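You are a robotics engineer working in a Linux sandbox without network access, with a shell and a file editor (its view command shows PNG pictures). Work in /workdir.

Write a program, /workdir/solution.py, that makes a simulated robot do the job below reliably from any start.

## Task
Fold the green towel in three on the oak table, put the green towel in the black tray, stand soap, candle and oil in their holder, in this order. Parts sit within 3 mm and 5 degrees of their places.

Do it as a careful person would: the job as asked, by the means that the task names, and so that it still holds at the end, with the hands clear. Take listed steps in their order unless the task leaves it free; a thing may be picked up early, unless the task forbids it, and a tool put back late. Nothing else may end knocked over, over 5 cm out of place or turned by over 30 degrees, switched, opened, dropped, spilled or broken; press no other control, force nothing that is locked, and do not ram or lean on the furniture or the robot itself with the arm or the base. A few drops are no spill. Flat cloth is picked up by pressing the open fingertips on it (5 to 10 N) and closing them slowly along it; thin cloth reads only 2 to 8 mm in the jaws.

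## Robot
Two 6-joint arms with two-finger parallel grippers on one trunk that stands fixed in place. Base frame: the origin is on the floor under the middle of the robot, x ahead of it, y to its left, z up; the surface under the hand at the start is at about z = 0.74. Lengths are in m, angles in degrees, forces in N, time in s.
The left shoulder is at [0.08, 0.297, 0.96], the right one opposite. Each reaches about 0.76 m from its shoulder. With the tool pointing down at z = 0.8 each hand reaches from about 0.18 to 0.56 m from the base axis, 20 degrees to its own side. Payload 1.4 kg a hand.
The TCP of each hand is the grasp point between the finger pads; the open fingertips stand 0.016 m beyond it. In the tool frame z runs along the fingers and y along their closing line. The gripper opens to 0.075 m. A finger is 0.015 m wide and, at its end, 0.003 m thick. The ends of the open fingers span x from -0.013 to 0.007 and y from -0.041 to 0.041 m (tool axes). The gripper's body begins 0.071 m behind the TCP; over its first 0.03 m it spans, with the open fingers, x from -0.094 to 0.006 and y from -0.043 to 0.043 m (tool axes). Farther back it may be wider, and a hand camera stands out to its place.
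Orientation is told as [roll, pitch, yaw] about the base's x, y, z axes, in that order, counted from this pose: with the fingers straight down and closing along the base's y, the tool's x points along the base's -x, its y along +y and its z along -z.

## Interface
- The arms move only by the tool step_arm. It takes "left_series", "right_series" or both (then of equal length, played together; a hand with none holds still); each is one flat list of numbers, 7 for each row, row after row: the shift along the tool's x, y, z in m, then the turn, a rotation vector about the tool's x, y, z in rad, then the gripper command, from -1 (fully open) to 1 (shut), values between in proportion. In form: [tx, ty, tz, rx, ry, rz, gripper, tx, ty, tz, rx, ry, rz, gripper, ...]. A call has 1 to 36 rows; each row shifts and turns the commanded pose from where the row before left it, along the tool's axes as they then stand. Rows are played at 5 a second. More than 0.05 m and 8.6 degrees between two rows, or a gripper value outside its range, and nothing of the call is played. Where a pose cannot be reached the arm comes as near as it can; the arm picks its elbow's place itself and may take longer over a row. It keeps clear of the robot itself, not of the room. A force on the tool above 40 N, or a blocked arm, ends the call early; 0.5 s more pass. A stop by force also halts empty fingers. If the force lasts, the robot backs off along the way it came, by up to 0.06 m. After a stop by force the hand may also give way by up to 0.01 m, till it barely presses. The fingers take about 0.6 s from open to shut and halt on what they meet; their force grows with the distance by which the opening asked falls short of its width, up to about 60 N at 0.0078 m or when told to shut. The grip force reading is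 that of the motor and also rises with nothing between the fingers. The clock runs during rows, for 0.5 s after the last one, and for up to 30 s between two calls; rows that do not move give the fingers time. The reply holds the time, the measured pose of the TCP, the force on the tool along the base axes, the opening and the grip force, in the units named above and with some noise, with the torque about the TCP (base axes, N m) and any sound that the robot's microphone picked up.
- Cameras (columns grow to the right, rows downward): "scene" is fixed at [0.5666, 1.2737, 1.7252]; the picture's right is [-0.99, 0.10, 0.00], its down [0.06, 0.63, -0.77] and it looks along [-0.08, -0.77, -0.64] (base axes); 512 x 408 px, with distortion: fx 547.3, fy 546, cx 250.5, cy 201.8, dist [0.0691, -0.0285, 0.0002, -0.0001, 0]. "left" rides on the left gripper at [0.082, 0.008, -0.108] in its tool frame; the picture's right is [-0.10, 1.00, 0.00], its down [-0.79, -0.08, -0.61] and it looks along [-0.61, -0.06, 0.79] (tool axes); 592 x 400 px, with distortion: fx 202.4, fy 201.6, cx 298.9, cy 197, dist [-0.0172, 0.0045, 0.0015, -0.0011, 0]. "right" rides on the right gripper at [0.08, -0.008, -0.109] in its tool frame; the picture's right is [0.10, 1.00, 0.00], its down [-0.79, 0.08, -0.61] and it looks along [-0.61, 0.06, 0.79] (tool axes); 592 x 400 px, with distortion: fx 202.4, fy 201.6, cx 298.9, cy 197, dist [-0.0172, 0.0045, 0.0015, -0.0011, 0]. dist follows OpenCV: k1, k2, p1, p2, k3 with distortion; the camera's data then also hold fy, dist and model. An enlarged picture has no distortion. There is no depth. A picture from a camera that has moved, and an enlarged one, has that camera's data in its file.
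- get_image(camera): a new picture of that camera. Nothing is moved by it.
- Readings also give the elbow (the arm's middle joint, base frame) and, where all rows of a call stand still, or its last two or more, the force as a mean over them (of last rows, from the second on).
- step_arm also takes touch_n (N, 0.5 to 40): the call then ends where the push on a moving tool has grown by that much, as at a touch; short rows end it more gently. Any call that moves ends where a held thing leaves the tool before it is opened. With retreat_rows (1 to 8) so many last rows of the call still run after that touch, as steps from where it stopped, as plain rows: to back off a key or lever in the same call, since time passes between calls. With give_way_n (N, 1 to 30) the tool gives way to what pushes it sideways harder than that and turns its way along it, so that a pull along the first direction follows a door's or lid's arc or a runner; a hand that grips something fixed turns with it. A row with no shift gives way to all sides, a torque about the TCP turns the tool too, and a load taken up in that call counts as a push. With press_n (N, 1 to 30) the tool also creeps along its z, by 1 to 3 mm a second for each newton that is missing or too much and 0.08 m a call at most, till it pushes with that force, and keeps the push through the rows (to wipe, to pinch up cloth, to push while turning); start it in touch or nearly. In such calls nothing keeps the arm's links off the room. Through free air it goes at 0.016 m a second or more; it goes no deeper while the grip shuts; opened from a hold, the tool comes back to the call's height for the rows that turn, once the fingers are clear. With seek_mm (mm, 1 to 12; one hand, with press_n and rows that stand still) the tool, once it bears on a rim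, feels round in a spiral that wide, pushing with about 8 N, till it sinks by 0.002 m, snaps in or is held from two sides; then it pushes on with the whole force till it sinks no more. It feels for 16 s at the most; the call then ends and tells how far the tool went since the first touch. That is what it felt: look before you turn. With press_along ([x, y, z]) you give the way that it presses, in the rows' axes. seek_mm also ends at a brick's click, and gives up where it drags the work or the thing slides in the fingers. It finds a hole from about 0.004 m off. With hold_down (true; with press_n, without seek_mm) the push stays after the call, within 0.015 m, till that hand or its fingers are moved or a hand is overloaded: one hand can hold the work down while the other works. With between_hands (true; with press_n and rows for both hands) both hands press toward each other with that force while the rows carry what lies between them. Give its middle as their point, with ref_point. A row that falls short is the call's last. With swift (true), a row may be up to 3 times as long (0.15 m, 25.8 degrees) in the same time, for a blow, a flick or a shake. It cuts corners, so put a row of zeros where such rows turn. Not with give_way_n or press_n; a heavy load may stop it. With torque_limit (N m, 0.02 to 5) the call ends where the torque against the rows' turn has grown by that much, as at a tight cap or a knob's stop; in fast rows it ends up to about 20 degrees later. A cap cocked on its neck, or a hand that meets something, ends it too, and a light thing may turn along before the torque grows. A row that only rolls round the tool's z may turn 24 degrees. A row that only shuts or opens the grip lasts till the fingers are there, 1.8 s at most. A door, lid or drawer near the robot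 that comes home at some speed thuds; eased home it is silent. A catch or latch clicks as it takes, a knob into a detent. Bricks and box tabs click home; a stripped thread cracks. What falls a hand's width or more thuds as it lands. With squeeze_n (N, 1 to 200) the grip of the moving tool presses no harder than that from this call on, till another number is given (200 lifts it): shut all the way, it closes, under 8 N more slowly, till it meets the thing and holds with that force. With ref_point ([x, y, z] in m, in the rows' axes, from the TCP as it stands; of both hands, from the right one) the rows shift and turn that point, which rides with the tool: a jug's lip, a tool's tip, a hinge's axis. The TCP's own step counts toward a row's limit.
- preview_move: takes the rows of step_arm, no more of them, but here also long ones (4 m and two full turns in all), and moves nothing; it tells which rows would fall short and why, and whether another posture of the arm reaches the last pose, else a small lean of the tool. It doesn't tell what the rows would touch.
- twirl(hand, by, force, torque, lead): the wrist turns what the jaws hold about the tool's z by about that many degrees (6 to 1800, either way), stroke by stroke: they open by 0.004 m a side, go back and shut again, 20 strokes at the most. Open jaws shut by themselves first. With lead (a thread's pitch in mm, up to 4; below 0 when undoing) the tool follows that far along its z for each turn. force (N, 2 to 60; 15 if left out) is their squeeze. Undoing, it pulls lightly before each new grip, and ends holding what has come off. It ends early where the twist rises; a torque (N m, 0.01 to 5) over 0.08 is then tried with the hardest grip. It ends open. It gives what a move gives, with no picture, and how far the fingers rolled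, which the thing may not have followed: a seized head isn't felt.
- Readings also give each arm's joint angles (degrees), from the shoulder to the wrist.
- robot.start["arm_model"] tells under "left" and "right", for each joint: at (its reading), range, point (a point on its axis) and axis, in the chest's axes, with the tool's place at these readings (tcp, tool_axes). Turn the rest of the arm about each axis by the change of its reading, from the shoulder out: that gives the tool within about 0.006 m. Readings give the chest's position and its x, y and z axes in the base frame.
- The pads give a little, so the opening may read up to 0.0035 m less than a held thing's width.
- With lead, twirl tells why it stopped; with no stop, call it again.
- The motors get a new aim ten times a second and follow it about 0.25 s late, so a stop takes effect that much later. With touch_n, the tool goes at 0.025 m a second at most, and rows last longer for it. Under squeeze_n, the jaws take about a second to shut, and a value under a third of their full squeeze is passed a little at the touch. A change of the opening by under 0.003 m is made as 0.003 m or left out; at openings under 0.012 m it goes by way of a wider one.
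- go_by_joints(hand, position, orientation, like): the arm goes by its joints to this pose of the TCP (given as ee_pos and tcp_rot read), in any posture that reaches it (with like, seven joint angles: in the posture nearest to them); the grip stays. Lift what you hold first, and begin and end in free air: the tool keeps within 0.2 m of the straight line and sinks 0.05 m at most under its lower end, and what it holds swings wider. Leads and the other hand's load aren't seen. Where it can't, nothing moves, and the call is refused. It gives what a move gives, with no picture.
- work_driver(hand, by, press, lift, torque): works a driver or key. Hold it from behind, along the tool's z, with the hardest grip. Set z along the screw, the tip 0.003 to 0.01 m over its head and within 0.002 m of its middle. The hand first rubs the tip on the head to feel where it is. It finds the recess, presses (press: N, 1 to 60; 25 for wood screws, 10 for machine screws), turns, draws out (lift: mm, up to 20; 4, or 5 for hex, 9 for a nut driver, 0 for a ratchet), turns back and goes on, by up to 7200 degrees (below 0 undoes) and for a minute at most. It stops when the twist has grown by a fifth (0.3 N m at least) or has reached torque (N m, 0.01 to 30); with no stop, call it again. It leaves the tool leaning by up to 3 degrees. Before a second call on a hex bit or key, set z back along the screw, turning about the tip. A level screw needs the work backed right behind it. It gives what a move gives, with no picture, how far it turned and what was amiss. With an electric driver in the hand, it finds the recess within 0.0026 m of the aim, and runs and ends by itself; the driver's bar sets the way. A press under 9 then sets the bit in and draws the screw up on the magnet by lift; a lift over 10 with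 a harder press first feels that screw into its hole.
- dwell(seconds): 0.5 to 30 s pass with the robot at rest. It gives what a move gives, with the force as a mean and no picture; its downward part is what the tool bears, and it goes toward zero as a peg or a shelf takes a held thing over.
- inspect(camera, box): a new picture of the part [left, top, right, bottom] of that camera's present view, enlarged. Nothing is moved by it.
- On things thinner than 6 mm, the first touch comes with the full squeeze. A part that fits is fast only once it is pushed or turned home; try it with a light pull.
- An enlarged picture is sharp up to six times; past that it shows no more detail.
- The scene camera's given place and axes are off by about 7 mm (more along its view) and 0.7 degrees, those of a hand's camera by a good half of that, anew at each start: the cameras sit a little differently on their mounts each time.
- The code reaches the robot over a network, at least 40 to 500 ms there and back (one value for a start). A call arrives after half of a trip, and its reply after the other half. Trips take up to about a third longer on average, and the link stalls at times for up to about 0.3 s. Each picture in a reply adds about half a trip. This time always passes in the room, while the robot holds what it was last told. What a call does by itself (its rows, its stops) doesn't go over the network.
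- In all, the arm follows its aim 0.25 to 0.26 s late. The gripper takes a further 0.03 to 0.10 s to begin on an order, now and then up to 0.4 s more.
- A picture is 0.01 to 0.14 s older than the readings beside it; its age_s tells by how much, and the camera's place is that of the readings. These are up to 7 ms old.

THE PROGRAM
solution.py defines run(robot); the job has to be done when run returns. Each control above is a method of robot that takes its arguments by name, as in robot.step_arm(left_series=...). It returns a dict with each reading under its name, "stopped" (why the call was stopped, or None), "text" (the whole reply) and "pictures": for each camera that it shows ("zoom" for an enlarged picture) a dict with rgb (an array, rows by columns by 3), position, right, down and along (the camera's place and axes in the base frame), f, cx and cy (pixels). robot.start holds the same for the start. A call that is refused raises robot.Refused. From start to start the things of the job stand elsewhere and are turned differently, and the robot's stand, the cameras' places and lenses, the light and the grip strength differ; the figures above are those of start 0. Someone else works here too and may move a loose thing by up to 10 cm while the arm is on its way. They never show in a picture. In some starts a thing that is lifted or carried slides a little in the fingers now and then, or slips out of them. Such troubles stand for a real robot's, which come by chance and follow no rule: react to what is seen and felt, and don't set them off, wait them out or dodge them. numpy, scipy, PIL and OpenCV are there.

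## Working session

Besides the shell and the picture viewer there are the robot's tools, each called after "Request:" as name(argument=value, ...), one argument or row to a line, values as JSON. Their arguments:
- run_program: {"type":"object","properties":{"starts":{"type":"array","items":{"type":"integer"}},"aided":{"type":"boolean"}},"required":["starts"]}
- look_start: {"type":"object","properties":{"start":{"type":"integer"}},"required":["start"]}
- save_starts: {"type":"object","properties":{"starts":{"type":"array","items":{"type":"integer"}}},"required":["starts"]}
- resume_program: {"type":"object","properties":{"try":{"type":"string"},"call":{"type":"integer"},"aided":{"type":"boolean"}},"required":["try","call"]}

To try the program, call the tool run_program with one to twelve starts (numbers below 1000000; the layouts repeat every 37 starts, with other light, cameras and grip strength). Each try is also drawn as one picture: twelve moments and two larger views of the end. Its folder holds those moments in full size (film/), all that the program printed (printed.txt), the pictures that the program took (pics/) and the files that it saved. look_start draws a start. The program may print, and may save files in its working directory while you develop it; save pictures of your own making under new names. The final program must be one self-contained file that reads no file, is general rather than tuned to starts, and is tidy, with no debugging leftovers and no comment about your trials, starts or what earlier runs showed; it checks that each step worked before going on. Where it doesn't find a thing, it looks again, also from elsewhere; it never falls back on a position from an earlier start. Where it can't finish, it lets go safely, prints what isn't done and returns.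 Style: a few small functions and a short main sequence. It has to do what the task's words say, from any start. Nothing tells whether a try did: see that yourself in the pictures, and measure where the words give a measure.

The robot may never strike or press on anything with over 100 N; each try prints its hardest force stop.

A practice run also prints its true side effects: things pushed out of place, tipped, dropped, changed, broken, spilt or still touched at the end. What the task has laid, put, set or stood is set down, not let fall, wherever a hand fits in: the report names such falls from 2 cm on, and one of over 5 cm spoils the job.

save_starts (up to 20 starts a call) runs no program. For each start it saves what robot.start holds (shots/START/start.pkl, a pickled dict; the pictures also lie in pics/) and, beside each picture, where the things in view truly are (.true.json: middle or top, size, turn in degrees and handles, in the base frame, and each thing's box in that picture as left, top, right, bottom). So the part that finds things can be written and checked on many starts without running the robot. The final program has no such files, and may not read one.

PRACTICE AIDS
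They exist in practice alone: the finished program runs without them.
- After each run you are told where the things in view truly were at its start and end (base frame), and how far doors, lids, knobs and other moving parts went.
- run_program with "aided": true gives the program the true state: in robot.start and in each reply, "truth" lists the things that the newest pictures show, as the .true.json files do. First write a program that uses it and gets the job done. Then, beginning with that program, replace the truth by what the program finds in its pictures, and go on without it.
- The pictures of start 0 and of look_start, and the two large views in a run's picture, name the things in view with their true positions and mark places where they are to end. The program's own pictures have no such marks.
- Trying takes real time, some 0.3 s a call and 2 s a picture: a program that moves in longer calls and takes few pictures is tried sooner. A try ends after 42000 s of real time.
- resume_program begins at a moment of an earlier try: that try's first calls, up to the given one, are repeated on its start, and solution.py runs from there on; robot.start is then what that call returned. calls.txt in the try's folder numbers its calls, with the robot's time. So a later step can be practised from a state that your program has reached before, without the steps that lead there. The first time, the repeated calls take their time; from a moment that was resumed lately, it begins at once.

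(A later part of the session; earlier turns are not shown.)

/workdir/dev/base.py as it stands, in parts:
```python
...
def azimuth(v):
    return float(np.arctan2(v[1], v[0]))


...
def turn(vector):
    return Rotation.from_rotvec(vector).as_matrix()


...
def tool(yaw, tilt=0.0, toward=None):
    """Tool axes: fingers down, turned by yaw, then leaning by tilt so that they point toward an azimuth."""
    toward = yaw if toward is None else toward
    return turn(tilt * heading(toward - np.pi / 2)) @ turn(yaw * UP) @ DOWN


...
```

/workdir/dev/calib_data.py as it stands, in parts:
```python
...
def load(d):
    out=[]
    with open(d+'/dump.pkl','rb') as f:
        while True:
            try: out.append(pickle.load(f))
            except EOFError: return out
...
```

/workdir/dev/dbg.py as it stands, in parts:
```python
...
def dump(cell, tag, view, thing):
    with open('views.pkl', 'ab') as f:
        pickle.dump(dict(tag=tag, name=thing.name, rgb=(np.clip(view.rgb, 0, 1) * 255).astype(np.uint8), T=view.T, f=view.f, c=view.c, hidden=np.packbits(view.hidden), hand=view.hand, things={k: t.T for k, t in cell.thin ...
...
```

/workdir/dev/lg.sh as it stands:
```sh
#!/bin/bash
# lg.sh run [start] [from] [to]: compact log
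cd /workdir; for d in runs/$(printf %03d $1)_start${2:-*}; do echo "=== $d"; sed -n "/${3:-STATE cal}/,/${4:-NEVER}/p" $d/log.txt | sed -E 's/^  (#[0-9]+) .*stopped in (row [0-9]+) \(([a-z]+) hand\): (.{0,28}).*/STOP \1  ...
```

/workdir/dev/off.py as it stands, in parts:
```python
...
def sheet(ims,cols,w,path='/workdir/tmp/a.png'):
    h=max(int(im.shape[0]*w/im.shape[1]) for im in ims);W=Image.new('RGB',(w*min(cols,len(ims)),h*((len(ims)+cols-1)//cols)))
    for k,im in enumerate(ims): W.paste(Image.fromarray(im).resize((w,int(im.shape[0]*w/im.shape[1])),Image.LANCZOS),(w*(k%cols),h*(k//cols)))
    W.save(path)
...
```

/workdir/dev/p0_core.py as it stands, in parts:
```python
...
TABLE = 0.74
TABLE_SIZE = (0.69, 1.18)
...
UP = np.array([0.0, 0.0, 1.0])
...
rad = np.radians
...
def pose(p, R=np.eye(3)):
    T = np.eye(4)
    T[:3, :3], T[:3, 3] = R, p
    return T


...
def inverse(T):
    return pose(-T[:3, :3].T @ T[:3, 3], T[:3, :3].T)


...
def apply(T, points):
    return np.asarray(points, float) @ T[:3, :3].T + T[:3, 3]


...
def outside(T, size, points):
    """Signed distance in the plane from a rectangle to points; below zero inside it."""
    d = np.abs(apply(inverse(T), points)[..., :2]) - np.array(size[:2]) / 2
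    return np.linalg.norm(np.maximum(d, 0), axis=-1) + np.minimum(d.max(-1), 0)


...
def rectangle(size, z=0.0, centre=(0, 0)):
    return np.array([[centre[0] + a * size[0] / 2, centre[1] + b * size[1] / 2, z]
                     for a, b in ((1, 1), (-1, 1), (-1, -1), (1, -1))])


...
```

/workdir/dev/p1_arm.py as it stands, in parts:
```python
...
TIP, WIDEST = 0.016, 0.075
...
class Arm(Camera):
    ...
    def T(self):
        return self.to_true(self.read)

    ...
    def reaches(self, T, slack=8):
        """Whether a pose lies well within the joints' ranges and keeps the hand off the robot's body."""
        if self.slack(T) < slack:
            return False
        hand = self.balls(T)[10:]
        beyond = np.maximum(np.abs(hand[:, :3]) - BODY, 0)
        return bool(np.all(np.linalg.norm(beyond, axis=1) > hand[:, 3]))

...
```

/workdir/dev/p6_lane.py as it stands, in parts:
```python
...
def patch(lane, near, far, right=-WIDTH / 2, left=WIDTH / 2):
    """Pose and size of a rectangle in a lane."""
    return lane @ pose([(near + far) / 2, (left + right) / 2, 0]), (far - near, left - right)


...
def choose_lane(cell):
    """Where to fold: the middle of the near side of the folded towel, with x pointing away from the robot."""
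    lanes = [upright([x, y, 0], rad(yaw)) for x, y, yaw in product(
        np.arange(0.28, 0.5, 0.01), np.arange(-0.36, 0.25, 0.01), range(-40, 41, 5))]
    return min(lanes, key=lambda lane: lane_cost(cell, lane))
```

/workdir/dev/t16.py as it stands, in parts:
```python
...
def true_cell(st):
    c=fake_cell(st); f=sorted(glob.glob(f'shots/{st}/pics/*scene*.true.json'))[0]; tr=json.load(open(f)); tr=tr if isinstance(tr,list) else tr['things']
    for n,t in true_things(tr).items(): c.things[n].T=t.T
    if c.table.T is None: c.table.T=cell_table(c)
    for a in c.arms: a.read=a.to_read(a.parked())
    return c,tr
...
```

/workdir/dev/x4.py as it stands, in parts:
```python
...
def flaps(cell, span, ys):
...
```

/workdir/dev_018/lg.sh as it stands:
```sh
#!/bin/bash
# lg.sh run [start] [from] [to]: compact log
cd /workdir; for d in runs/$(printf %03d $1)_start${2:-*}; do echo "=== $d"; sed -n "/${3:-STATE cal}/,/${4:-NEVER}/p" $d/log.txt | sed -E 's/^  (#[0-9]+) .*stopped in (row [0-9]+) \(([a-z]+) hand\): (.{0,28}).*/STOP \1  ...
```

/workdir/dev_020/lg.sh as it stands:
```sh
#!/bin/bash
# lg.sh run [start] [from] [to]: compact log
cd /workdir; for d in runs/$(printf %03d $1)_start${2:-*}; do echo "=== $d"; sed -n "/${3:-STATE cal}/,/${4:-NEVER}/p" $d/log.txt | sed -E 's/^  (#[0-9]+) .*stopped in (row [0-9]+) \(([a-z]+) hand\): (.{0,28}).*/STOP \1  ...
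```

View /workdir/tmp/a.png

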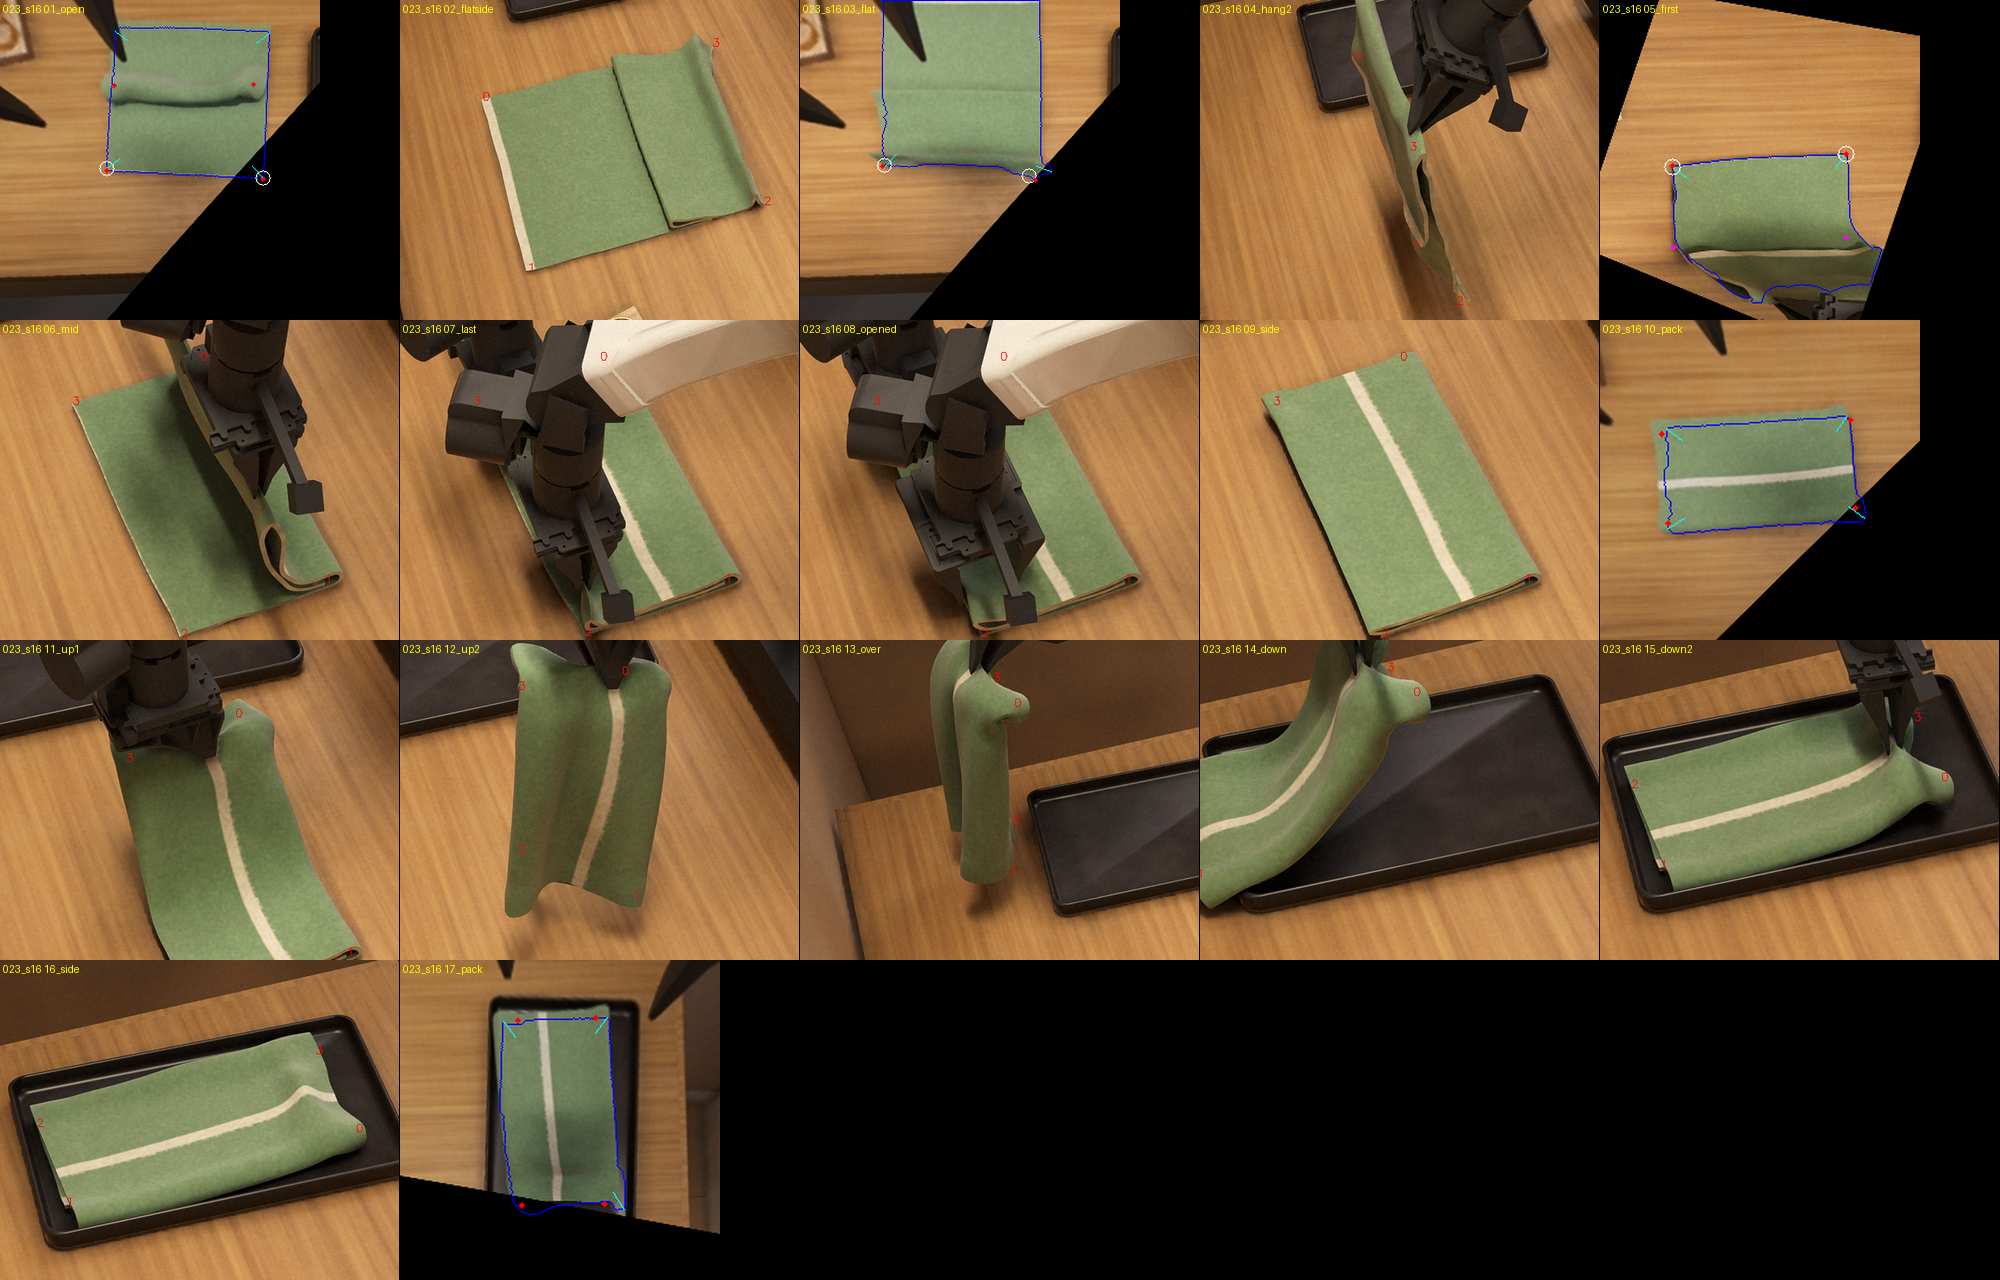

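```bash
cd /workdir; cp -r dev dev_023
for s in 16 26 28 30 3 12; do grep -B1 "^STATE" runs/021_start$s/log.txt | grep -oE "t=[0-9/]+|STATE [a-z]+" | tr '\n' ' '; grep -oE "t=[0-9/]+" runs/021_start$s/log.txt | tail -1; done; grep -oE "t=[0-9/]+" runs/023_start16/log.txt | sed -n '1p;$p'; for s in 0 12 24; do grep -B1 "^STATE" runs/020_start$s/log.txt | grep -oE "t=[0-9/]+|STATE [a-z]+" | tr '\n' ' '; grep -oE "t=[0-9/]+" runs/020_start$s/log.txt | tail -1; done; nproc
python - <<'E'
import pickle,numpy as np
P=np.array([pickle.load(open(f'shots/{n}/start.pkl','rb'))['pictures']['scene']['position'] for n in range(37)])
print(P.min(0),P.max(0),np.sort(P[:,0]).round(2))
E
X='HANG|LANE|misfit' dev/lg.sh 21 '*' 'STATE clear' | cut -c1-650
```

```text
STATE cal STATE clear t=186/408 STATE flaps t=238/541 STATE open t=295/711 STATE open STATE first STATE pack t=412/1012
STATE cal STATE clear t=357/1054
STATE cal STATE clear t=169/359 STATE flaps t=520/1703
STATE cal STATE clear t=175/459 STATE flaps t=227/723 STATE open t=281/846 STATE open t=770/2660
STATE cal STATE clear t=1
STATE cal STATE clear t=188/440 STATE flaps t=238/567 STATE open t=289/697 STATE open t=347/819 STATE open t=686/1914
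t=301/3
t=481/376
STATE cal t=126/168 STATE clear t=247/439 STATE flaps STATE items t=691/1391
STATE cal STATE clear t=190/313 STATE flaps STATE items t=397/650
STATE cal STATE clear t=168/295 STATE flaps STATE open t=294/552 STATE flaps STATE open STATE items t=472/775
2
[ 0.0278 -1.1737  1.4713] [1.2432 1.3799 2.1467] [0.03 0.21 0.34 0.35 0.45 0.47 0.48 0.48 0.48 0.49 0.5  0.5  0.52 0.53
 0.56 0.56 0.56 0.57 0.58 0.59 0.6  0.64 0.65 0.65 0.67 0.67 0.68 0.69
 0.7  0.7  0.74 0.74 0.76 0.77 0.77 0.79 1.24]
=== runs/021_start10
PINCH r 0 12.5 tilt 0 twist 0;SPAN l .318 31.9 l:c2@26 r:c0@33;SPAN r .311 .0 l:c3@10 r:c1@113;SPAN r .342 6.5 l:c3@12 r:c1@33;SPAN l .266 3.0 l:c3@55 r:c1@33;SPAN r .361 .0 l:c3@61 r:c1@95;OFF right [1. 35. -2.];SPAN r .322 .0 l:c2@56 r:c1@92;OFF right [2. 35. -3.]; File "solution.py" line 1849 in run; File "solution.py" line 1937 in experiment; File "solution.py" line 1900 in attempt; File "solution.py" line 1784 in persist; File "solution.py" line 1932 in step; File "solution.py" line 1443 in fold_towel; File "solution.py" line 1297 in take_diagonal; File "solution.py" line 1212 in take_lowest; File "solution.py" line 463 in arc; File "sol
=== runs/021_start12
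PINCH r 0 6.9 tilt 8 twist 0;SPAN l .503 3.3 l:c0@37 r:c2@35;EDGE flaps [[193 172] [-5 -12]] .27;PEG [4.2 3.9] .185 tilt 16 twist [2 2] l:c0@68 r:c1@36;EDGE open [[-6 30] [18 -176]] .207;PEG [4.5 3.9] .133 tilt 28 twist [5 5] l:c3@128 r:c2@60;EDGE open [[-18 22] [40 -182]] .212;PEG [4.2 3.9] .137 tilt 24 twist [2 2] l:c0@83 r:c1@36;FAILED no edge of the towel lies open ['step' 'fold_towel' 'seen_edge'];PINCH r 0 3.9 tilt 0 twist 0;SPAN l .453 .0 l:c0@93 r:c2@31;SPAN l .462 2.7 l:c0@67 r:c2@32;SPAN r .405 3.6 l:c0@67 r:c2@74;SPAN l .336 .0 l:c0@126 r:c2@74;SPAN l .332 .0 l:c0@130 r:c2@72;SPAN l .379 .0 l:c0@47 r:c2@75;SPAN l .345 .0 l:c0@130 r
=== runs/021_start15
PINCH r 0 9.9 tilt 0 twist 0;SPAN l .303 27.1 l:c2@25 r:c0@24;OFF right [-13. 33. 8.];SPAN r .355 .0 l:c2@34 r:c0@130;SPAN r .36 2.3 l:c2@51 r:c0@41;SPAN l .441 4.1 l:c2@39 r:c0@41;SPAN r .327 .0 l:c2@38 r:c0@83;SPAN r .269 .0 l:c2@36 r:c0@37; File "solution.py" line 1849 in run; File "solution.py" line 1937 in experiment; File "solution.py" line 1900 in attempt; File "solution.py" line 1784 in persist; File "solution.py" line 1932 in step; File "solution.py" line 1443 in fold_towel; File "solution.py" line 1297 in take_diagonal; File "solution.py" line 1212 in take_lowest; File "solution.py" line 463 in arc; File "solution.py" line 463 in <g
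=== runs/021_start16
PINCH r 0 7.0 tilt 0 twist 0;SPAN l .498 3.1 l:c2@59 r:c0@43;EDGE flaps [[215 190] [17 -16]] .286;PEG [3.9 4.3] .187 tilt 12 twist [1 1] l:c2@76 r:c3@34;EDGE open [[-32 112] [-36 -116]] .228;PEG [7.4 4.3] .154 tilt 20 twist [0 0] l:c1@53 r:c0@67;EDGE open [[24 100] [6 -194]] .295;PEG [5.5 5.1] .244 tilt 8 twist [1 1] l:c2@35 r:c3@34;FIRST [[215 136 3] [208 -160 3] [-39 150 228] [-53 -143 234]];EDGE first [[207 -160] [217 134]] .294;PACK [.326 .192] .91 ([[148 0 3] [-148 0 3] [-148 94 14] [146 116 14]] .39 .772);MID 12.1;PACK [.238 .179] .7 ([[32 0 7] [-32 0 8] [11 131 8] [101 49 8]] .2 .827);FAILED lay_in_tray the towel does not lie folded in
=== runs/021_start19
PINCH r 0 4.7 tilt 12 twist 0;SPAN l .508 3.4 l:c2@43 r:c0@33;EDGE flaps [[189 166] [15 -22]] .256;PEG [5.0 4.0] .181 tilt 16 twist [7 -3] l:c2@68 r:c3@46;EDGE open [[50 104] [-10 -84]] .197;PEG [4.7 4.7] .123 tilt 28 twist [2 2] l:c1@70 r:c0@34;EDGE open [[-84 32] [-12 -156]] .201;PEG [4.3 4.7] .126 tilt 28 twist [2 2] l:c2@100 r:c3@5;FAILED no edge of the towel lies open ['step' 'fold_towel' 'seen_edge'];PINCH r 0 4.7 tilt 0 twist 0;SPAN l .472 5.6 l:c2@33 r:c0@28;EDGE flaps [[189 176] [-29 50]] .252;PEG [6.5 4.3] .178 tilt 16 twist [23 3] l:c2@62 r:c3@18;FAILED no edge of the towel lies open ['step' 'fold_towel' 'seen_edge'];FAILED persist
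=== runs/021_start24
PINCH r 0 4.6 tilt 0 twist 0;SPAN l .514 3.9 l:c2@52 r:c0@38;EDGE flaps [[187 130] [31 -4]] .206;PEG [6.5 4.6] .131 tilt 28 twist [17 -3] l:c2@128 r:c3@34;FAILED no edge of the towel lies open ['step' 'fold_towel' 'seen_edge'];STOP #131 row 12 right the held thing left the tool;PINCH r 0 .0 tilt 0 twist 0;PINCH r 1 .0 tilt 0 twist 0;PINCH r 2 8.1 tilt 0 twist 0;SPAN l .462 32.5 l:c3@38 r:c1@33;SPAN r .296 .0 l:c3@31 r:c1@57;SPAN r .318 30.9 l:c3@27 r:c1@56;FAILED no tip of the towel hangs down ['step' 'fold_towel' 'take_diagonal' 'take_lowest'];FAILED persist it failed too often ['persist'];
=== runs/021_start26
PINCH r 0 .0 tilt 0 twist 0;PINCH r 1 3.5 tilt 0 twist 0;SPAN l .348 8.0 l:c1@65 r:c3@104;SPAN r .406 .0 l:c1@57 r:c3@169;SPAN r .402 28.1 l:c1@60 r:c3@29;FAILED no tip of the towel hangs down ['step' 'fold_towel' 'take_diagonal' 'take_lowest'];FAILED the towel is not to be seen ['step' 'fold_towel' 'lift_heap' 'towel_plan'];FAILED persist it failed too often ['persist'];
=== runs/021_start28
PINCH r 0 3.9 tilt 0 twist 0;SPAN l .518 3.6 l:c2@62 r:c0@32;EDGE flaps [[187 134] [59 -8]] .191;PEG B 3.9 l:c2@67 r:c3@32;tauten .207:4.8 .210:5.6 .212:5.8 .214:7.9 .216:8.3;FAILED the left hand did not get where it was sent ['step' 'fold_towel' 'trail_out' 'lead_edge' 'move'];PINCH r 0 5.2 tilt 0 twist 0;SPAN l .354 4.7 l:c1@33 r:c2@17;SPAN r .375 .0 l:c1@33 r:c3@134;SPAN r .384 .0 l:c1@33 r:c3@116;SPAN r .376 .0 l:c1@33 r:c3@144;SPAN r .378 .0 l:c1@34 r:c3@130;SPAN r .346 .0 l:c1@30 r:c3@142;SPAN r .389 .0 l:c1@36 r:c3@33;SPAN r .327 2.3 l:c1@34 r:c2@47;FAILED no opposite corners of the towel were caught ['step' 'fold_towel' 'take_diagonal
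=== runs/021_start29
PINCH r 0 11.5 tilt 36 twist 0;SPAN l .296 3.7 l:c2@32 r:c0@40;SPAN r .435 4.6 l:c2@30 r:c1@38;SPAN l .385 4.3 l:c2@31 r:c0@58;SPAN r .43 3.4 l:c2@31 r:c0@38;SPAN l .369 3.3 l:c2@41 r:c0@34;SPAN r .339 2.9 l:c2@43 r:c0@40;SPAN l .514 .0 l:c2@29 r:c0@36;SPAN l .511 4.3 l:c2@34 r:c0@34;STOP #265 row 19 right the held thing left the tool;FAILED a move was stopped: stopped in row 19 (right hand): the held thing left the tool; the commanded pose is now the measured one ['step' 'fold_towel' 'lay_flaps' 'c;PINCH r 0 7.2 tilt 12 twist 0;SPAN l .344 3.4 l:c2@34 r:c1@146;SPAN r .324 3.6 l:c2@39 r:c0@57;SPAN l .333 3.4 l:c2@41 r:c0@60;SPAN r .326 .0 l:c
=== runs/021_start3
=== runs/021_start30
STOP #71 row 10 right the held thing left the tool;PINCH r 0 6.8 tilt 0 twist 0;SPAN l .479 3.7 l:c2@60 r:c0@37;EDGE flaps [[143 196] [65 -112]] .318;PEG B 2.5 l:c2@69 r:c3@130;tauten .227:.9 .235:2.9 .243:1.7 .250:2.3 .253:2.6 .257:1.2 .261:3.3 .264:5.0;EDGE open [[-24 164] [-10 -72]] .236;PEG [6.5 6.5] .162 tilt 20 twist [1 1] l:c2@49 r:c3@59;FAILED no edge of the towel lies open ['step' 'fold_towel' 'seen_edge'];PINCH r 0 10.9 tilt 0 twist 75;SPAN l .404 34.4 l:c3@89 r:c0@70;SPAN r .284 .0 l:c3@75 r:c0@131;SPAN r .263 6.2 l:c3@88 r:c1@71;SPAN l .244 4.0 l:c3@30 r:c1@70;SPAN r .369 32.9 l:c3@32 r:c1@32;SPAN l .29 7.7 l:c3@14 r:c1@25;SPAN r 
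=== runs/021_start36
PINCH r 0 7.6 tilt 24 twist 0;SPAN l .305 30.5 l:c2@36 r:c0@25;SPAN r .342 3.6 l:c0@67 r:c3@61;SPAN l .376 26.6 l:c1@54 r:c3@58;SPAN r .332 .0 l:c1@50 r:c3@111;SPAN r .304 .0 l:c1@48 r:c3@75;SPAN r .254 .0 l:c1@42 r:c3@118; File "solution.py" line 1849 in run; File "solution.py" line 1937 in experiment; File "solution.py" line 1900 in attempt; File "solution.py" line 1784 in persist; File "solution.py" line 1932 in step; File "solution.py" line 1443 in fold_towel; File "solution.py" line 1297 in take_diagonal; File "solution.py" line 1212 in take_lowest; File "solution.py" line 463 in arc; File "solution.py" line 463 in <genexpr>; File "solut
```

```bash
cd /workdir; python - <<'E'
import glob
from PIL import Image, ImageDraw
fs=[sorted(glob.glob(d+'/dbg_*heap.png'))[:1] for d in sorted(glob.glob('runs/021_*'))]
fs=[f[0] for f in fs if f]
fs+=sorted(glob.glob('runs/02[01]_*/dbg_*flaps.png'))
w=250;c=8
W=Image.new('RGB',(w*c,w*((len(fs)+c-1)//c)))
for k,f in enumerate(fs):
    im=Image.open(f).convert('RGB')
    if 'heap' in f: im=im.crop((50,50,250,250))
    im=im.resize((w,w),Image.LANCZOS);ImageDraw.Draw(im).text((3,3),f.split('/')[1],fill=(255,255,0));W.paste(im,(w*(k%c),w*(k//c)))
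W.save('tmp/a.png');print(W.size)
E
```

```text
(2000, 1000)
```

View /workdir/tmp/a.png

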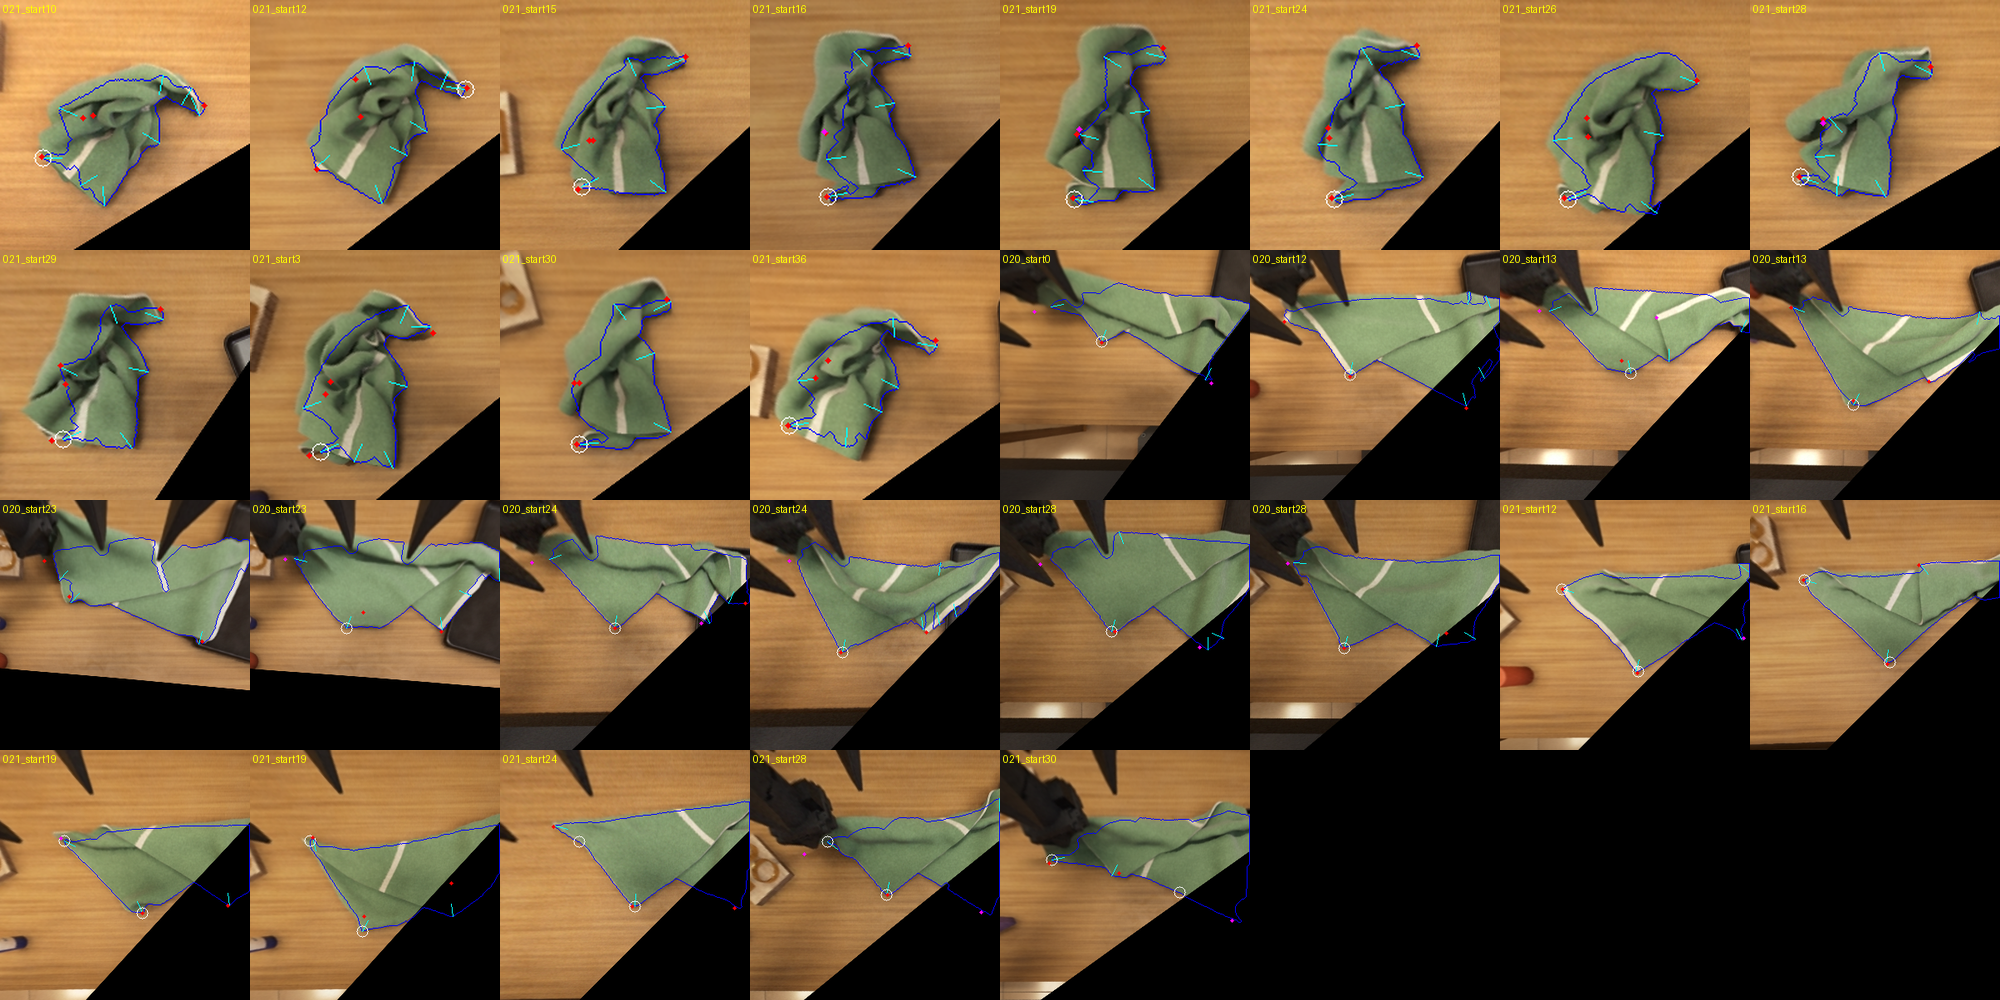

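```bash
cd /workdir; cat dev/off.py dev/t21.py; diff <(sed -n '/^def take_lowest/,/^def hand_over/p' dev_020/p5_towel.py) <(sed -n '/^def take_lowest/,/^def hand_over/p' dev/p5_towel.py); python - <<'E'
import json,glob,numpy as np
out=[]
for n in range(37):
    d=json.load(open(glob.glob(f'shots/{n}/pics/*scene.true.json')[0]))
    t=[t for t in d['things'] if t['name']=='green towel']
    if not t: out.append(f'{n}:none'); continue
    k=np.array(t[0]['own_corners']);c=k[2]
    out.append('%d:(%.2f,%.2f) r%.2f z%d'%(n,c[0],c[1],np.hypot(c[0]-.06,c[1]+.3),1000*(c[2]-.74)))
print('; '.join(out))
E
```

```text
# offline helpers
import glob
exec(''.join(open(f).read() for f in sorted(glob.glob('/workdir/dev/p[0-9]_*.py'))))
import pickle,json,time,sys
from PIL import Image
np.set_printoptions(precision=3,suppress=True,linewidth=220)
NAMES={'table':'oak table','tray':'black tray','holder':'stone holder','soap':'guest soap','candle':'votive candle','oil':'bath oil','towel':'green towel'}
def load(d):
    out=[]
    with open(d+'/dump.pkl','rb') as f:
        while True:
            try: out.append(pickle.load(f))
            except EOFError: return out
class Fake:
    def __init__(s,start): s.start=start
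def img(v): return np.ascontiguousarray((np.clip(v.rgb,0,1)*255).astype(np.uint8))
def sheet(ims,cols,w,path='/workdir/tmp/a.png'):
    h=max(int(im.shape[0]*w/im.shape[1]) for im in ims);W=Image.new('RGB',(w*min(cols,len(ims)),h*((len(ims)+cols-1)//cols)))
    for k,im in enumerate(ims): W.paste(Image.fromarray(im).resize((w,int(im.shape[0]*w/im.shape[1])),Image.LANCZOS),(w*(k%cols),h*(k//cols)))
    W.save(path)
def draw(im,v,pts,col=(0,255,255),closed=True):
    cv2.polylines(im,[(np.clip(v.pixels(pts),-1e4,1e4)*16).round().astype(np.int32)],closed,col,1,cv2.LINE_AA,4)
def true_things(truth):
    th=new_things();tr={t['name']:t for t in truth}
    for n,t in th.items():
        k=tr.get(NAMES[n]) or (tr.get('guest tray') if n=='tray' else None)
        if k: t.T=upright(at(k.get('centre',k.get('top')),TABLE),rad(k['yaw']+(90 if n in('table','tray') else 0)))
    return th
def picture(f):
    p=json.load(open(f[:-4]+'.json'));p['rgb']=np.asarray(Image.open(f).convert('RGB'));return p
def fake_cell(st): return Cell(Fake(pickle.load(open(f'/workdir/shots/{st}/start.pkl','rb'))))
def run_cell(d,tag='cal'):
    s=pickle.load(open(f'{d}/state_{tag}.pkl','rb')); c=Cell(Fake(s['start']))
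    for cam,e in zip((c.left,c.right,c.scene),s['errors']): cam.errors=e
    for k,T in s['things'].items(): c.things[k].T=T
    return c
__name__='x'
exec(open('/workdir/dev/t16.py').read())
W={}
def note(k,v): W[k]=min(W.get(k,(9e9,))[0:2],(round(float(v),3),TAG[0]))
TAG=['']
def log(*a): pass
def move(paths,step=0.04,rest=0,**o):
    n=len(next(iter(paths.values())))
    for i in range(n):
        P={a:(paths[a][i] if a in paths else a.T) for a in C.arms}
        note('gap',gap_between(P))
        for a in paths:
            h=a.balls(P[a])[10:]; note('slack',a.slack(P[a])); note('body',(np.linalg.norm(np.maximum(np.abs(h[:,:3])-BODY,0),axis=1)-h[:,3]).min())
            note('obst',clearance(P[a],0.0,OB))
            if i: note('jump',-np.degrees(np.abs(joints_for(a.shoulder,P[a])[0]-joints_for(a.shoulder,paths[a][i-1])[0]).max()))
    for a in paths: a.read=a.to_read(paths[a][-1])
def set_jaws(*a,**k): pass
def holds_cloth(a): return True
def grips(c): return ''
def pinch(poses,o):
    move({a:[T,shifted(T,0.02*UP)] for a,T in poses.items()}); out.append('%d:'%(np.degrees(np.arccos(-poses[L][2,2]))+.5)+'/'.join('%d'%round(np.degrees(yaw_of(poses[a])-azimuth(edge_frame(L.tip,R.tip)[:3,0]))+90*a.side) for a in C.arms)); return True
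for st in range(37):
    C,tr=true_cell(st); c=C; c.lane=lane=choose_lane(c); W.clear(); L,R=c.arms; out=[]; ax=lane[:3,:3]
    for n in ITEMS:
        if in_the_way(lane,c.things[n].middle): c.things[n].T=upright([0.4,0.8,TABLE],0)
    OB=c.obstacles(c.tray)
    for a in c.arms: a.look=lambda:None
    try:
        h=c.arms[st%2]; o=h.other
        TAG[0]='flaps'; h.read=h.to_read(h.leaning(HANG)); o.read=o.to_read(level_pose(o,at(HANG,0.95),o.bearing(HANG))); lay_flaps(c,0.52); A=at(L.tip,0.744)
        TAG[0]='AB'; park(L,R); e=np.linspace(A,A+0.26*heading(azimuth(ax[:,0])/2-rad(82+59)),100); holds=take_edge(c,e,(0.05,0.025))
        for TAG[0],w in (('tr0',TRAILING[0]),('tr1',TRAILING[1])): lead_edge(c,holds,lane@pose([0,-0.03,0]),w)
        let_go(L,R); park(L,R)
        TAG[0]='CD'; holds=take_edge(c,apply(lane,np.linspace([-0.03,0.145,0.744],[-0.03,-0.145,0.744],100)),(0.025,0.025))
        for TAG[0],w in (('raise',RAISING),('first',FIRST_LAYER),('upper',UPPER_LAYERS)): lead_edge(c,holds,lane,w)
        TAG[0]='end'; let_go(L,R); park(L,R)
    except Failed as e: out.append('FAIL %s %s'%(TAG[0],e))
    print(st,lane[:2,3].round(2),round(np.degrees(azimuth(ax[:,0]))),*out,{k:v for k,v in W.items() if v[0]<{'gap':0.008,'slack':2,'body':0,'obst':0.015,'jump':-45}[k]})
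6,7c6,9
<     if tip[2] > LOW_END + 0.04:
<         carry({holder: [holder.tip + (LOW_END - tip[2]) * UP]}, rest=3)
---
>     while tip[2] > LOW_END + 0.04:
>         if holder.tip[2] < LOW_END + 0.27:
>             raise Failed("no tip of the towel hangs down")
>         carry({holder: [holder.tip - min(tip[2] - LOW_END, holder.tip[2] - LOW_END - 0.25) * UP]}, rest=3)
10,11c12,13
<     grip = at(near[near[:, 2] < tip[2] + 0.02].mean(0), tip[2] + 0.022)
<     sheet, bulk = unit(at(near.mean(0) - tip, 0)), points[points[:, 2] < tip[2] + 0.13].mean(0) - tip
---
>     grip = at(near[near[:, 2] < tip[2] + 0.025].mean(0), tip[2] + 0.03)
>     bulk = unit(at(points[points[:, 2] < tip[2] + 0.1].mean(0) - tip, 0))
13,15c15,18
<         heading(toward) @ bulk + 0.04 * abs(heading(toward) @ sheet) + 0.1 * level_pose(arm, grip, toward)[2, 2]))
<     move({arm: arm.arc(level_pose(arm, grip - 0.11 * heading(toward) - 0.01 * UP, toward))})
<     move({arm: [level_pose(arm, grip - back * heading(toward), toward) for back in (0.06, 0.03, 0)]}, step=0.02)
---
>         abs(heading(toward + np.pi / 2) @ bulk) + 0.5 * heading(toward) @ bulk + level_pose(arm, grip, toward)[2, 2]))
>     ahead = heading(toward)
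>     move({arm: arm.arc(level_pose(arm, grip - 0.11 * ahead - 0.045 * UP, toward))})
>     move({arm: [level_pose(arm, grip + by, toward) for by in (-0.04 * UP, -0.02 * UP, 0)]}, step=0.02)
17c20
<     handshot(arm, 'jaws')
---
>     handshot(arm, 'jaws') #D
0:(0.66,-0.05) r0.65 z3; 1:(0.61,-0.22) r0.56 z3; 2:(0.55,-0.37) r0.49 z5; 3:(0.59,-0.10) r0.56 z17; 4:(0.56,-0.34) r0.51 z3; 5:(0.45,-0.54) r0.45 z7; 6:(0.69,-0.20) r0.64 z6; 7:(0.63,-0.17) r0.59 z3; 8:(0.56,-0.24) r0.51 z3; 9:(0.70,-0.17) r0.66 z4; 10:(0.44,-0.26) r0.39 z4; 11:(0.45,-0.27) r0.39 z3; 12:(0.59,-0.18) r0.54 z3; 13:(0.60,-0.17) r0.56 z7; 14:(0.51,-0.60) r0.54 z3; 15:(0.60,-0.08) r0.59 z6; 16:(0.53,-0.09) r0.52 z3; 17:(0.57,-0.33) r0.51 z3; 18:(0.53,-0.42) r0.49 z3; 19:(0.67,-0.05) r0.66 z3; 20:(0.64,-0.11) r0.61 z3; 21:(0.63,0.12) r0.71 z3; 22:(0.64,-0.36) r0.58 z5; 23:(0.58,-0.44) r0.54 z4; 24:(0.59,-0.03) r0.59 z3; 25:(0.61,-0.36) r0.56 z3; 26:(0.57,-0.14) r0.53 z3; 27:(0.60,-0.33) r0.54 z3; 28:(0.61,-0.19) r0.57 z3; 29:(0.55,0.09) r0.62 z3; 30:(0.62,-0.11) r0.59 z3; 31:(0.55,-0.08) r0.53 z3; 32:(0.59,-0.07) r0.58 z8; 33:(0.67,-0.29) r0.61 z3; 34:(0.60,-0.31) r0.54 z10; 35:(0.62,-0.23) r0.57 z4; 36:(0.61,-0.12) r0.58 z4
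```

```bash
cd /workdir; cat dev/t16.py | head -30; cat > dev/t24.py <<'E'
__name__='x'
exec(open('/workdir/dev/t16.py').read())
import os
def log(*a): pass
lanes={}
for st in range(37):
    c,tr=true_cell(st); lane=lanes[st]=choose_lane(c)
    holds={a: pose([0, a.side * 0.125, 0], tool(-a.side * rad(90), rad(8))) @ pose(-TIP * UP) for a in c.arms}
    def ok(u,h,ps=range(0,100,4)):
        return any(all(a.reaches(lane@pose([u,0,TABLE+h],turn([0,-rad(p),0]))@H,4) for a,H in holds.items()) for p in ps)
    us=np.arange(-0.2,0.5,0.01)
    hi=[u for u in us if ok(u,0.46)]; lo=[u for u in us if ok(u,0.0,[0])]
    line=apply(lane,[[u,0,TABLE] for u in us]); on=us[np.all([outside(c.table.T,TABLE_SIZE,line+s*0.148*lane[:3,1])<0 for s in(1,-1)],0)]
    t=c.tray.T; ax=t[:3,0]*np.sign(t[0,0])
    print(st,lane[:2,3].round(2),round(np.degrees(azimuth(lane[:3,0]))),'high %.2f'%hi[-1],'peg %.2f..%.2f'%(lo[0],lo[-1]),'table %.2f'%on[0],'| tray',t[:2,3].round(2),round(np.degrees(azimuth(ax))),'far rim to table end %.2f'%(0.345-apply(inverse(c.table.T),t[:3,3]+0.18*ax)[0]*np.sign(c.table.T[0,0])))
pickle.dump(lanes,open('/workdir/tmp/lanes.pkl','wb'))
E
python dev/t24.py
```

```text
exec(open('/workdir/dev/off.py').read())
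ims=[]
def true_cell(st):
    c=fake_cell(st); f=sorted(glob.glob(f'shots/{st}/pics/*scene*.true.json'))[0]; tr=json.load(open(f)); tr=tr if isinstance(tr,list) else tr['things']
    for n,t in true_things(tr).items(): c.things[n].T=t.T
    if c.table.T is None: c.table.T=cell_table(c)
    for a in c.arms: a.read=a.to_read(a.parked())
    return c,tr
def cell_table(c):
    v=c.scene.view_of(c.robot.start['pictures']['scene'])
    return best_rectangle(v, c.table, v.mask("wood") * 0.5, rad(np.arange(-60, 61, 2)), 0.012)[1]
if __name__=='__main__':
  L={}
  for st in range(37):
    c,tr=true_cell(st); t0=time.time(); L[st]=lane=choose_lane(c)
    im=np.full((250,180,3),255,np.uint8)
    px=lambda p:(np.stack([(np.asarray(p)[...,0]+0.0)*180,(0.62-np.asarray(p)[...,1])*180],-1)).round().astype(np.int32)
    for n,col in (('table',(200,140,60)),('tray',(0,0,0)),('holder',(120,120,120)),('soap',(200,80,200)),('candle',(255,60,0)),('oil',(0,0,255))):
        t=c.things[n]; cv2.polylines(im,[px(apply(t.T,rectangle(t.size)))],True,col,2 if n!='table' else 1)
    P,S=patch(lane,-0.04,0.22); cv2.polylines(im,[px(apply(P,rectangle(S)))],True,(0,160,0),1)
    reach=[norm((apply(lane, [0.2, arm.side * .125, 0]) - arm.shoulder)[:2]) for arm in c.arms]
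    cv2.putText(im,'%d c%.0f r%.2f n%d t%.2f'%(st,lane_cost(c,lane),max(reach),sum(in_the_way(lane,c.things[n].middle) for n in ITEMS),norm((c.tray.middle-c.right.shoulder)[:2])),(1,14),0,0.42,(255,0,0),1); ims.append(im)
  print(time.time()-t0); sheet(ims,10,180); pickle.dump(L,open('tmp/lanes.pkl','wb'))
0 [0.34 0.04] 0 high 0.41 peg -0.11..0.20 table -0.10 | tray [ 0.51 -0.3 ] -11 far rim to table end 0.24
1 [ 0.34 -0.02] 0 high 0.42 peg -0.11..0.20 table -0.14 | tray [ 0.42 -0.36] -6 far rim to table end 0.28
2 [ 0.34 -0.07] 0 high 0.39 peg -0.11..0.18 table -0.19 | tray [ 0.48 -0.53] 9 far rim to table end 0.17
3 [ 0.34 -0.08] 0 high 0.39 peg -0.11..0.17 table -0.10 | tray [ 0.56 -0.46] -8 far rim to table end 0.19
4 [ 0.32 -0.16] 0 high 0.35 peg -0.07..0.14 table -0.17 | tray [ 0.39 -0.51] 14 far rim to table end 0.26
5 [ 0.32 -0.28] 0 high 0.22 peg -0.06..-0.01 table -0.17 | tray [ 0.36 -0.76] 7 far rim to table end 0.30
6 [ 0.36 -0.06] 0 high 0.38 peg -0.13..0.17 table -0.09 | tray [ 0.56 -0.5 ] 2 far rim to table end 0.22
7 [ 0.34 -0.02] 0 high 0.42 peg -0.11..0.20 table -0.14 | tray [ 0.41 -0.38] 12 far rim to table end 0.29
8 [ 0.38 -0.09] 5 high 0.36 peg -0.14..0.15 table -0.12 | tray [ 0.21 -0.35] -27 far rim to table end 0.27
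9 [ 0.37 -0.04] 0 high 0.38 peg -0.14..0.17 table -0.09 | tray [ 0.53 -0.38] 17 far rim to table end 0.26
10 [ 0.33 -0.15] 0 high 0.35 peg -0.08..0.14 table -0.14 | tray [ 0.49 -0.52] 8 far rim to table end 0.21
11 [ 0.34 -0.06] 0 high 0.40 peg -0.11..0.19 table -0.20 | tray [ 0.46 -0.47] 9 far rim to table end 0.19
12 [ 0.34 -0.02] 0 high 0.42 peg -0.11..0.20 table -0.14 | tray [ 0.47 -0.41] 7 far rim to table end 0.24
13 [ 0.34 -0.02] 0 high 0.42 peg -0.11..0.20 table -0.14 | tray [ 0.48 -0.43] 19 far rim to table end 0.23
14 [ 0.32 -0.23] 0 high 0.29 peg -0.08..0.07 table -0.13 | tray [ 0.49 -0.76] -11 far rim to table end 0.22
15 [ 0.34 -0.04] 0 high 0.41 peg -0.11..0.20 table -0.10 | tray [ 0.52 -0.37] 1 far rim to table end 0.23
16 [ 0.34 -0.02] 0 high 0.42 peg -0.11..0.20 table -0.19 | tray [ 0.42 -0.43] -3 far rim to table end 0.24
17 [ 0.34 -0.02] 0 high 0.42 peg -0.11..0.20 table -0.10 | tray [ 0.57 -0.51] 11 far rim to table end 0.18
18 [ 0.32 -0.27] 0 high 0.23 peg -0.08..0.01 table -0.13 | tray [ 0.48 -0.64] -17 far rim to table end 0.23
19 [0.34 0.  ] 0 high 0.42 peg -0.11..0.21 table -0.14 | tray [ 0.41 -0.37] 21 far rim to table end 0.30
20 [ 0.36 -0.04] -10 high 0.36 peg -0.11..0.14 table -0.09 | tray [ 0.48 -0.35] -13 far rim to table end 0.27
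21 [0.34 0.11] 0 high 0.37 peg -0.11..0.16 table -0.10 | tray [ 0.5  -0.23] -13 far rim to table end 0.25
22 [ 0.34 -0.09] 0 high 0.38 peg -0.11..0.17 table -0.10 | tray [ 0.54 -0.5 ] -11 far rim to table end 0.21Traceback (most recent call last):
  File "/workdir/dev/t24.py", line 15, in <module>
    print(st,lane[:2,3].round(2),round(np.degrees(azimuth(lane[:3,0]))),'high %.2f'%hi[-1],'peg %.2f..%.2f'%(lo[0],lo[-1]),'table %.2f'%on[0],'| tray',t[:2,3].round(2),round(np.degrees(azimuth(ax))),'far rim to table end %.2f'%(0.345-apply(inverse(c.table.T),t[:3,3]+0.18*ax)[0]*np.sign(c.table.T[0,0])))
                                                                                                             ~~^^^
IndexError: list index out of range
```

```bash
cd /workdir; cat > dev/t24.py <<'E'
__name__='x'
exec(open('/workdir/dev/t16.py').read())
def log(*a): pass
ims=[]
for st in range(37):
    c,tr=true_cell(st); lane=choose_lane(c)
    if abs(lane[1,3])<0.1 and abs(lane[1,0])<0.05 and lane[0,3]<0.365: continue
    res=[]
    for tl in (8,20,32,44):
      holds={a: pose([0, a.side * 0.125, 0], tool(-a.side * rad(90), rad(tl if a.side*lane[1,3]<0 else 8))) @ pose(-TIP * UP) for a in c.arms}
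      def ok(u,h,ps=range(0,100,4)):
        return any(all(a.reaches(lane@pose([u,0,TABLE+h],turn([0,-rad(p),0]))@H,4) for a,H in holds.items()) for p in ps)
      us=np.arange(-0.2,0.5,0.01)
      hi=[u for u in us if ok(u,0.46)] or [9]; lo=[u for u in us if ok(u,0.0,[0])] or [9]
      res.append('%d: %d %d..%d'%(tl,100*hi[-1],100*lo[0],100*lo[-1]))
    print(st,lane[:2,3].round(2),round(np.degrees(azimuth(lane[:3,0]))),' | '.join(res))
    im=np.full((330,220,3),255,np.uint8)
    px=lambda p:(np.stack([(np.asarray(p)[...,0]+0.0)*200,(0.62-np.asarray(p)[...,1])*200],-1)).round().astype(np.int32)
    for n,col in (('table',(200,140,60)),('tray',(0,0,0)),('holder',(120,120,120)),('soap',(200,80,200)),('candle',(255,60,0)),('oil',(0,0,255))):
        t=c.things[n]; cv2.polylines(im,[px(apply(t.T,rectangle(t.size)))],True,col,2 if n!='table' else 1)
    P,S=patch(lane,-0.04,0.35); cv2.polylines(im,[px(apply(P,rectangle(S)))],True,(0,160,0),1)
    for a in c.arms: cv2.circle(im,tuple(px(a.shoulder).tolist()),4,(0,0,0),-1)
    cv2.putText(im,'%d'%st,(1,14),0,0.5,(255,0,0),1); ims.append(im)
sheet(ims,8,220)
E
python dev/t24.py
```

```text
4 [ 0.32 -0.16] 0 8: 35 -6..14 | 20: 38 -6..18 | 32: 40 -6..21 | 44: 40 -6..24
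5 [ 0.32 -0.28] 0 8: 22 -5..0 | 20: 27 -5..7 | 32: 30 -5..13 | 44: 32 -5..18
8 [ 0.38 -0.09] 5 8: 36 -13..15 | 20: 38 -13..18 | 32: 39 -13..18 | 44: 39 -12..18
9 [ 0.37 -0.04] 0 8: 38 -13..17 | 20: 39 -13..19 | 32: 40 -13..20 | 44: 39 -11..20
10 [ 0.33 -0.15] 0 8: 35 -7..14 | 20: 38 -7..18 | 32: 39 -7..21 | 44: 39 -7..23
14 [ 0.32 -0.23] 0 8: 29 -7..7 | 20: 33 -7..13 | 32: 35 -7..17 | 44: 36 -7..21
18 [ 0.32 -0.27] 0 8: 23 -7..1 | 20: 28 -7..9 | 32: 31 -7..14 | 44: 33 -7..18
20 [ 0.36 -0.04] -10 8: 36 -10..14 | 20: 37 -10..16 | 32: 37 -10..17 | 44: 35 -10..18
21 [0.34 0.11] 0 8: 37 -10..16 | 20: 39 -10..19 | 32: 40 -10..22 | 44: 40 -10..24
23 [ 0.32 -0.31] 0 8: 17 900..900 | 20: 23 1..3 | 32: 27 1..10 | 44: 29 1..15
25 [ 0.33 -0.16] 0 8: 34 -7..13 | 20: 37 -7..17 | 32: 39 -7..20 | 44: 39 -7..23
27 [ 0.33 -0.13] 0 8: 37 -8..15 | 20: 39 -8..19 | 32: 40 -8..22 | 44: 40 -8..24
29 [0.33 0.16] 0 8: 34 -7..13 | 20: 37 -7..17 | 32: 39 -7..20 | 44: 39 -7..23
30 [ 0.33 -0.11] 0 8: 38 -9..17 | 20: 40 -9..20 | 32: 41 -9..23 | 44: 41 -9..25
34 [ 0.33 -0.24] 0 8: 26 -8..4 | 20: 31 -8..11 | 32: 33 -8..15 | 44: 34 -8..19
```

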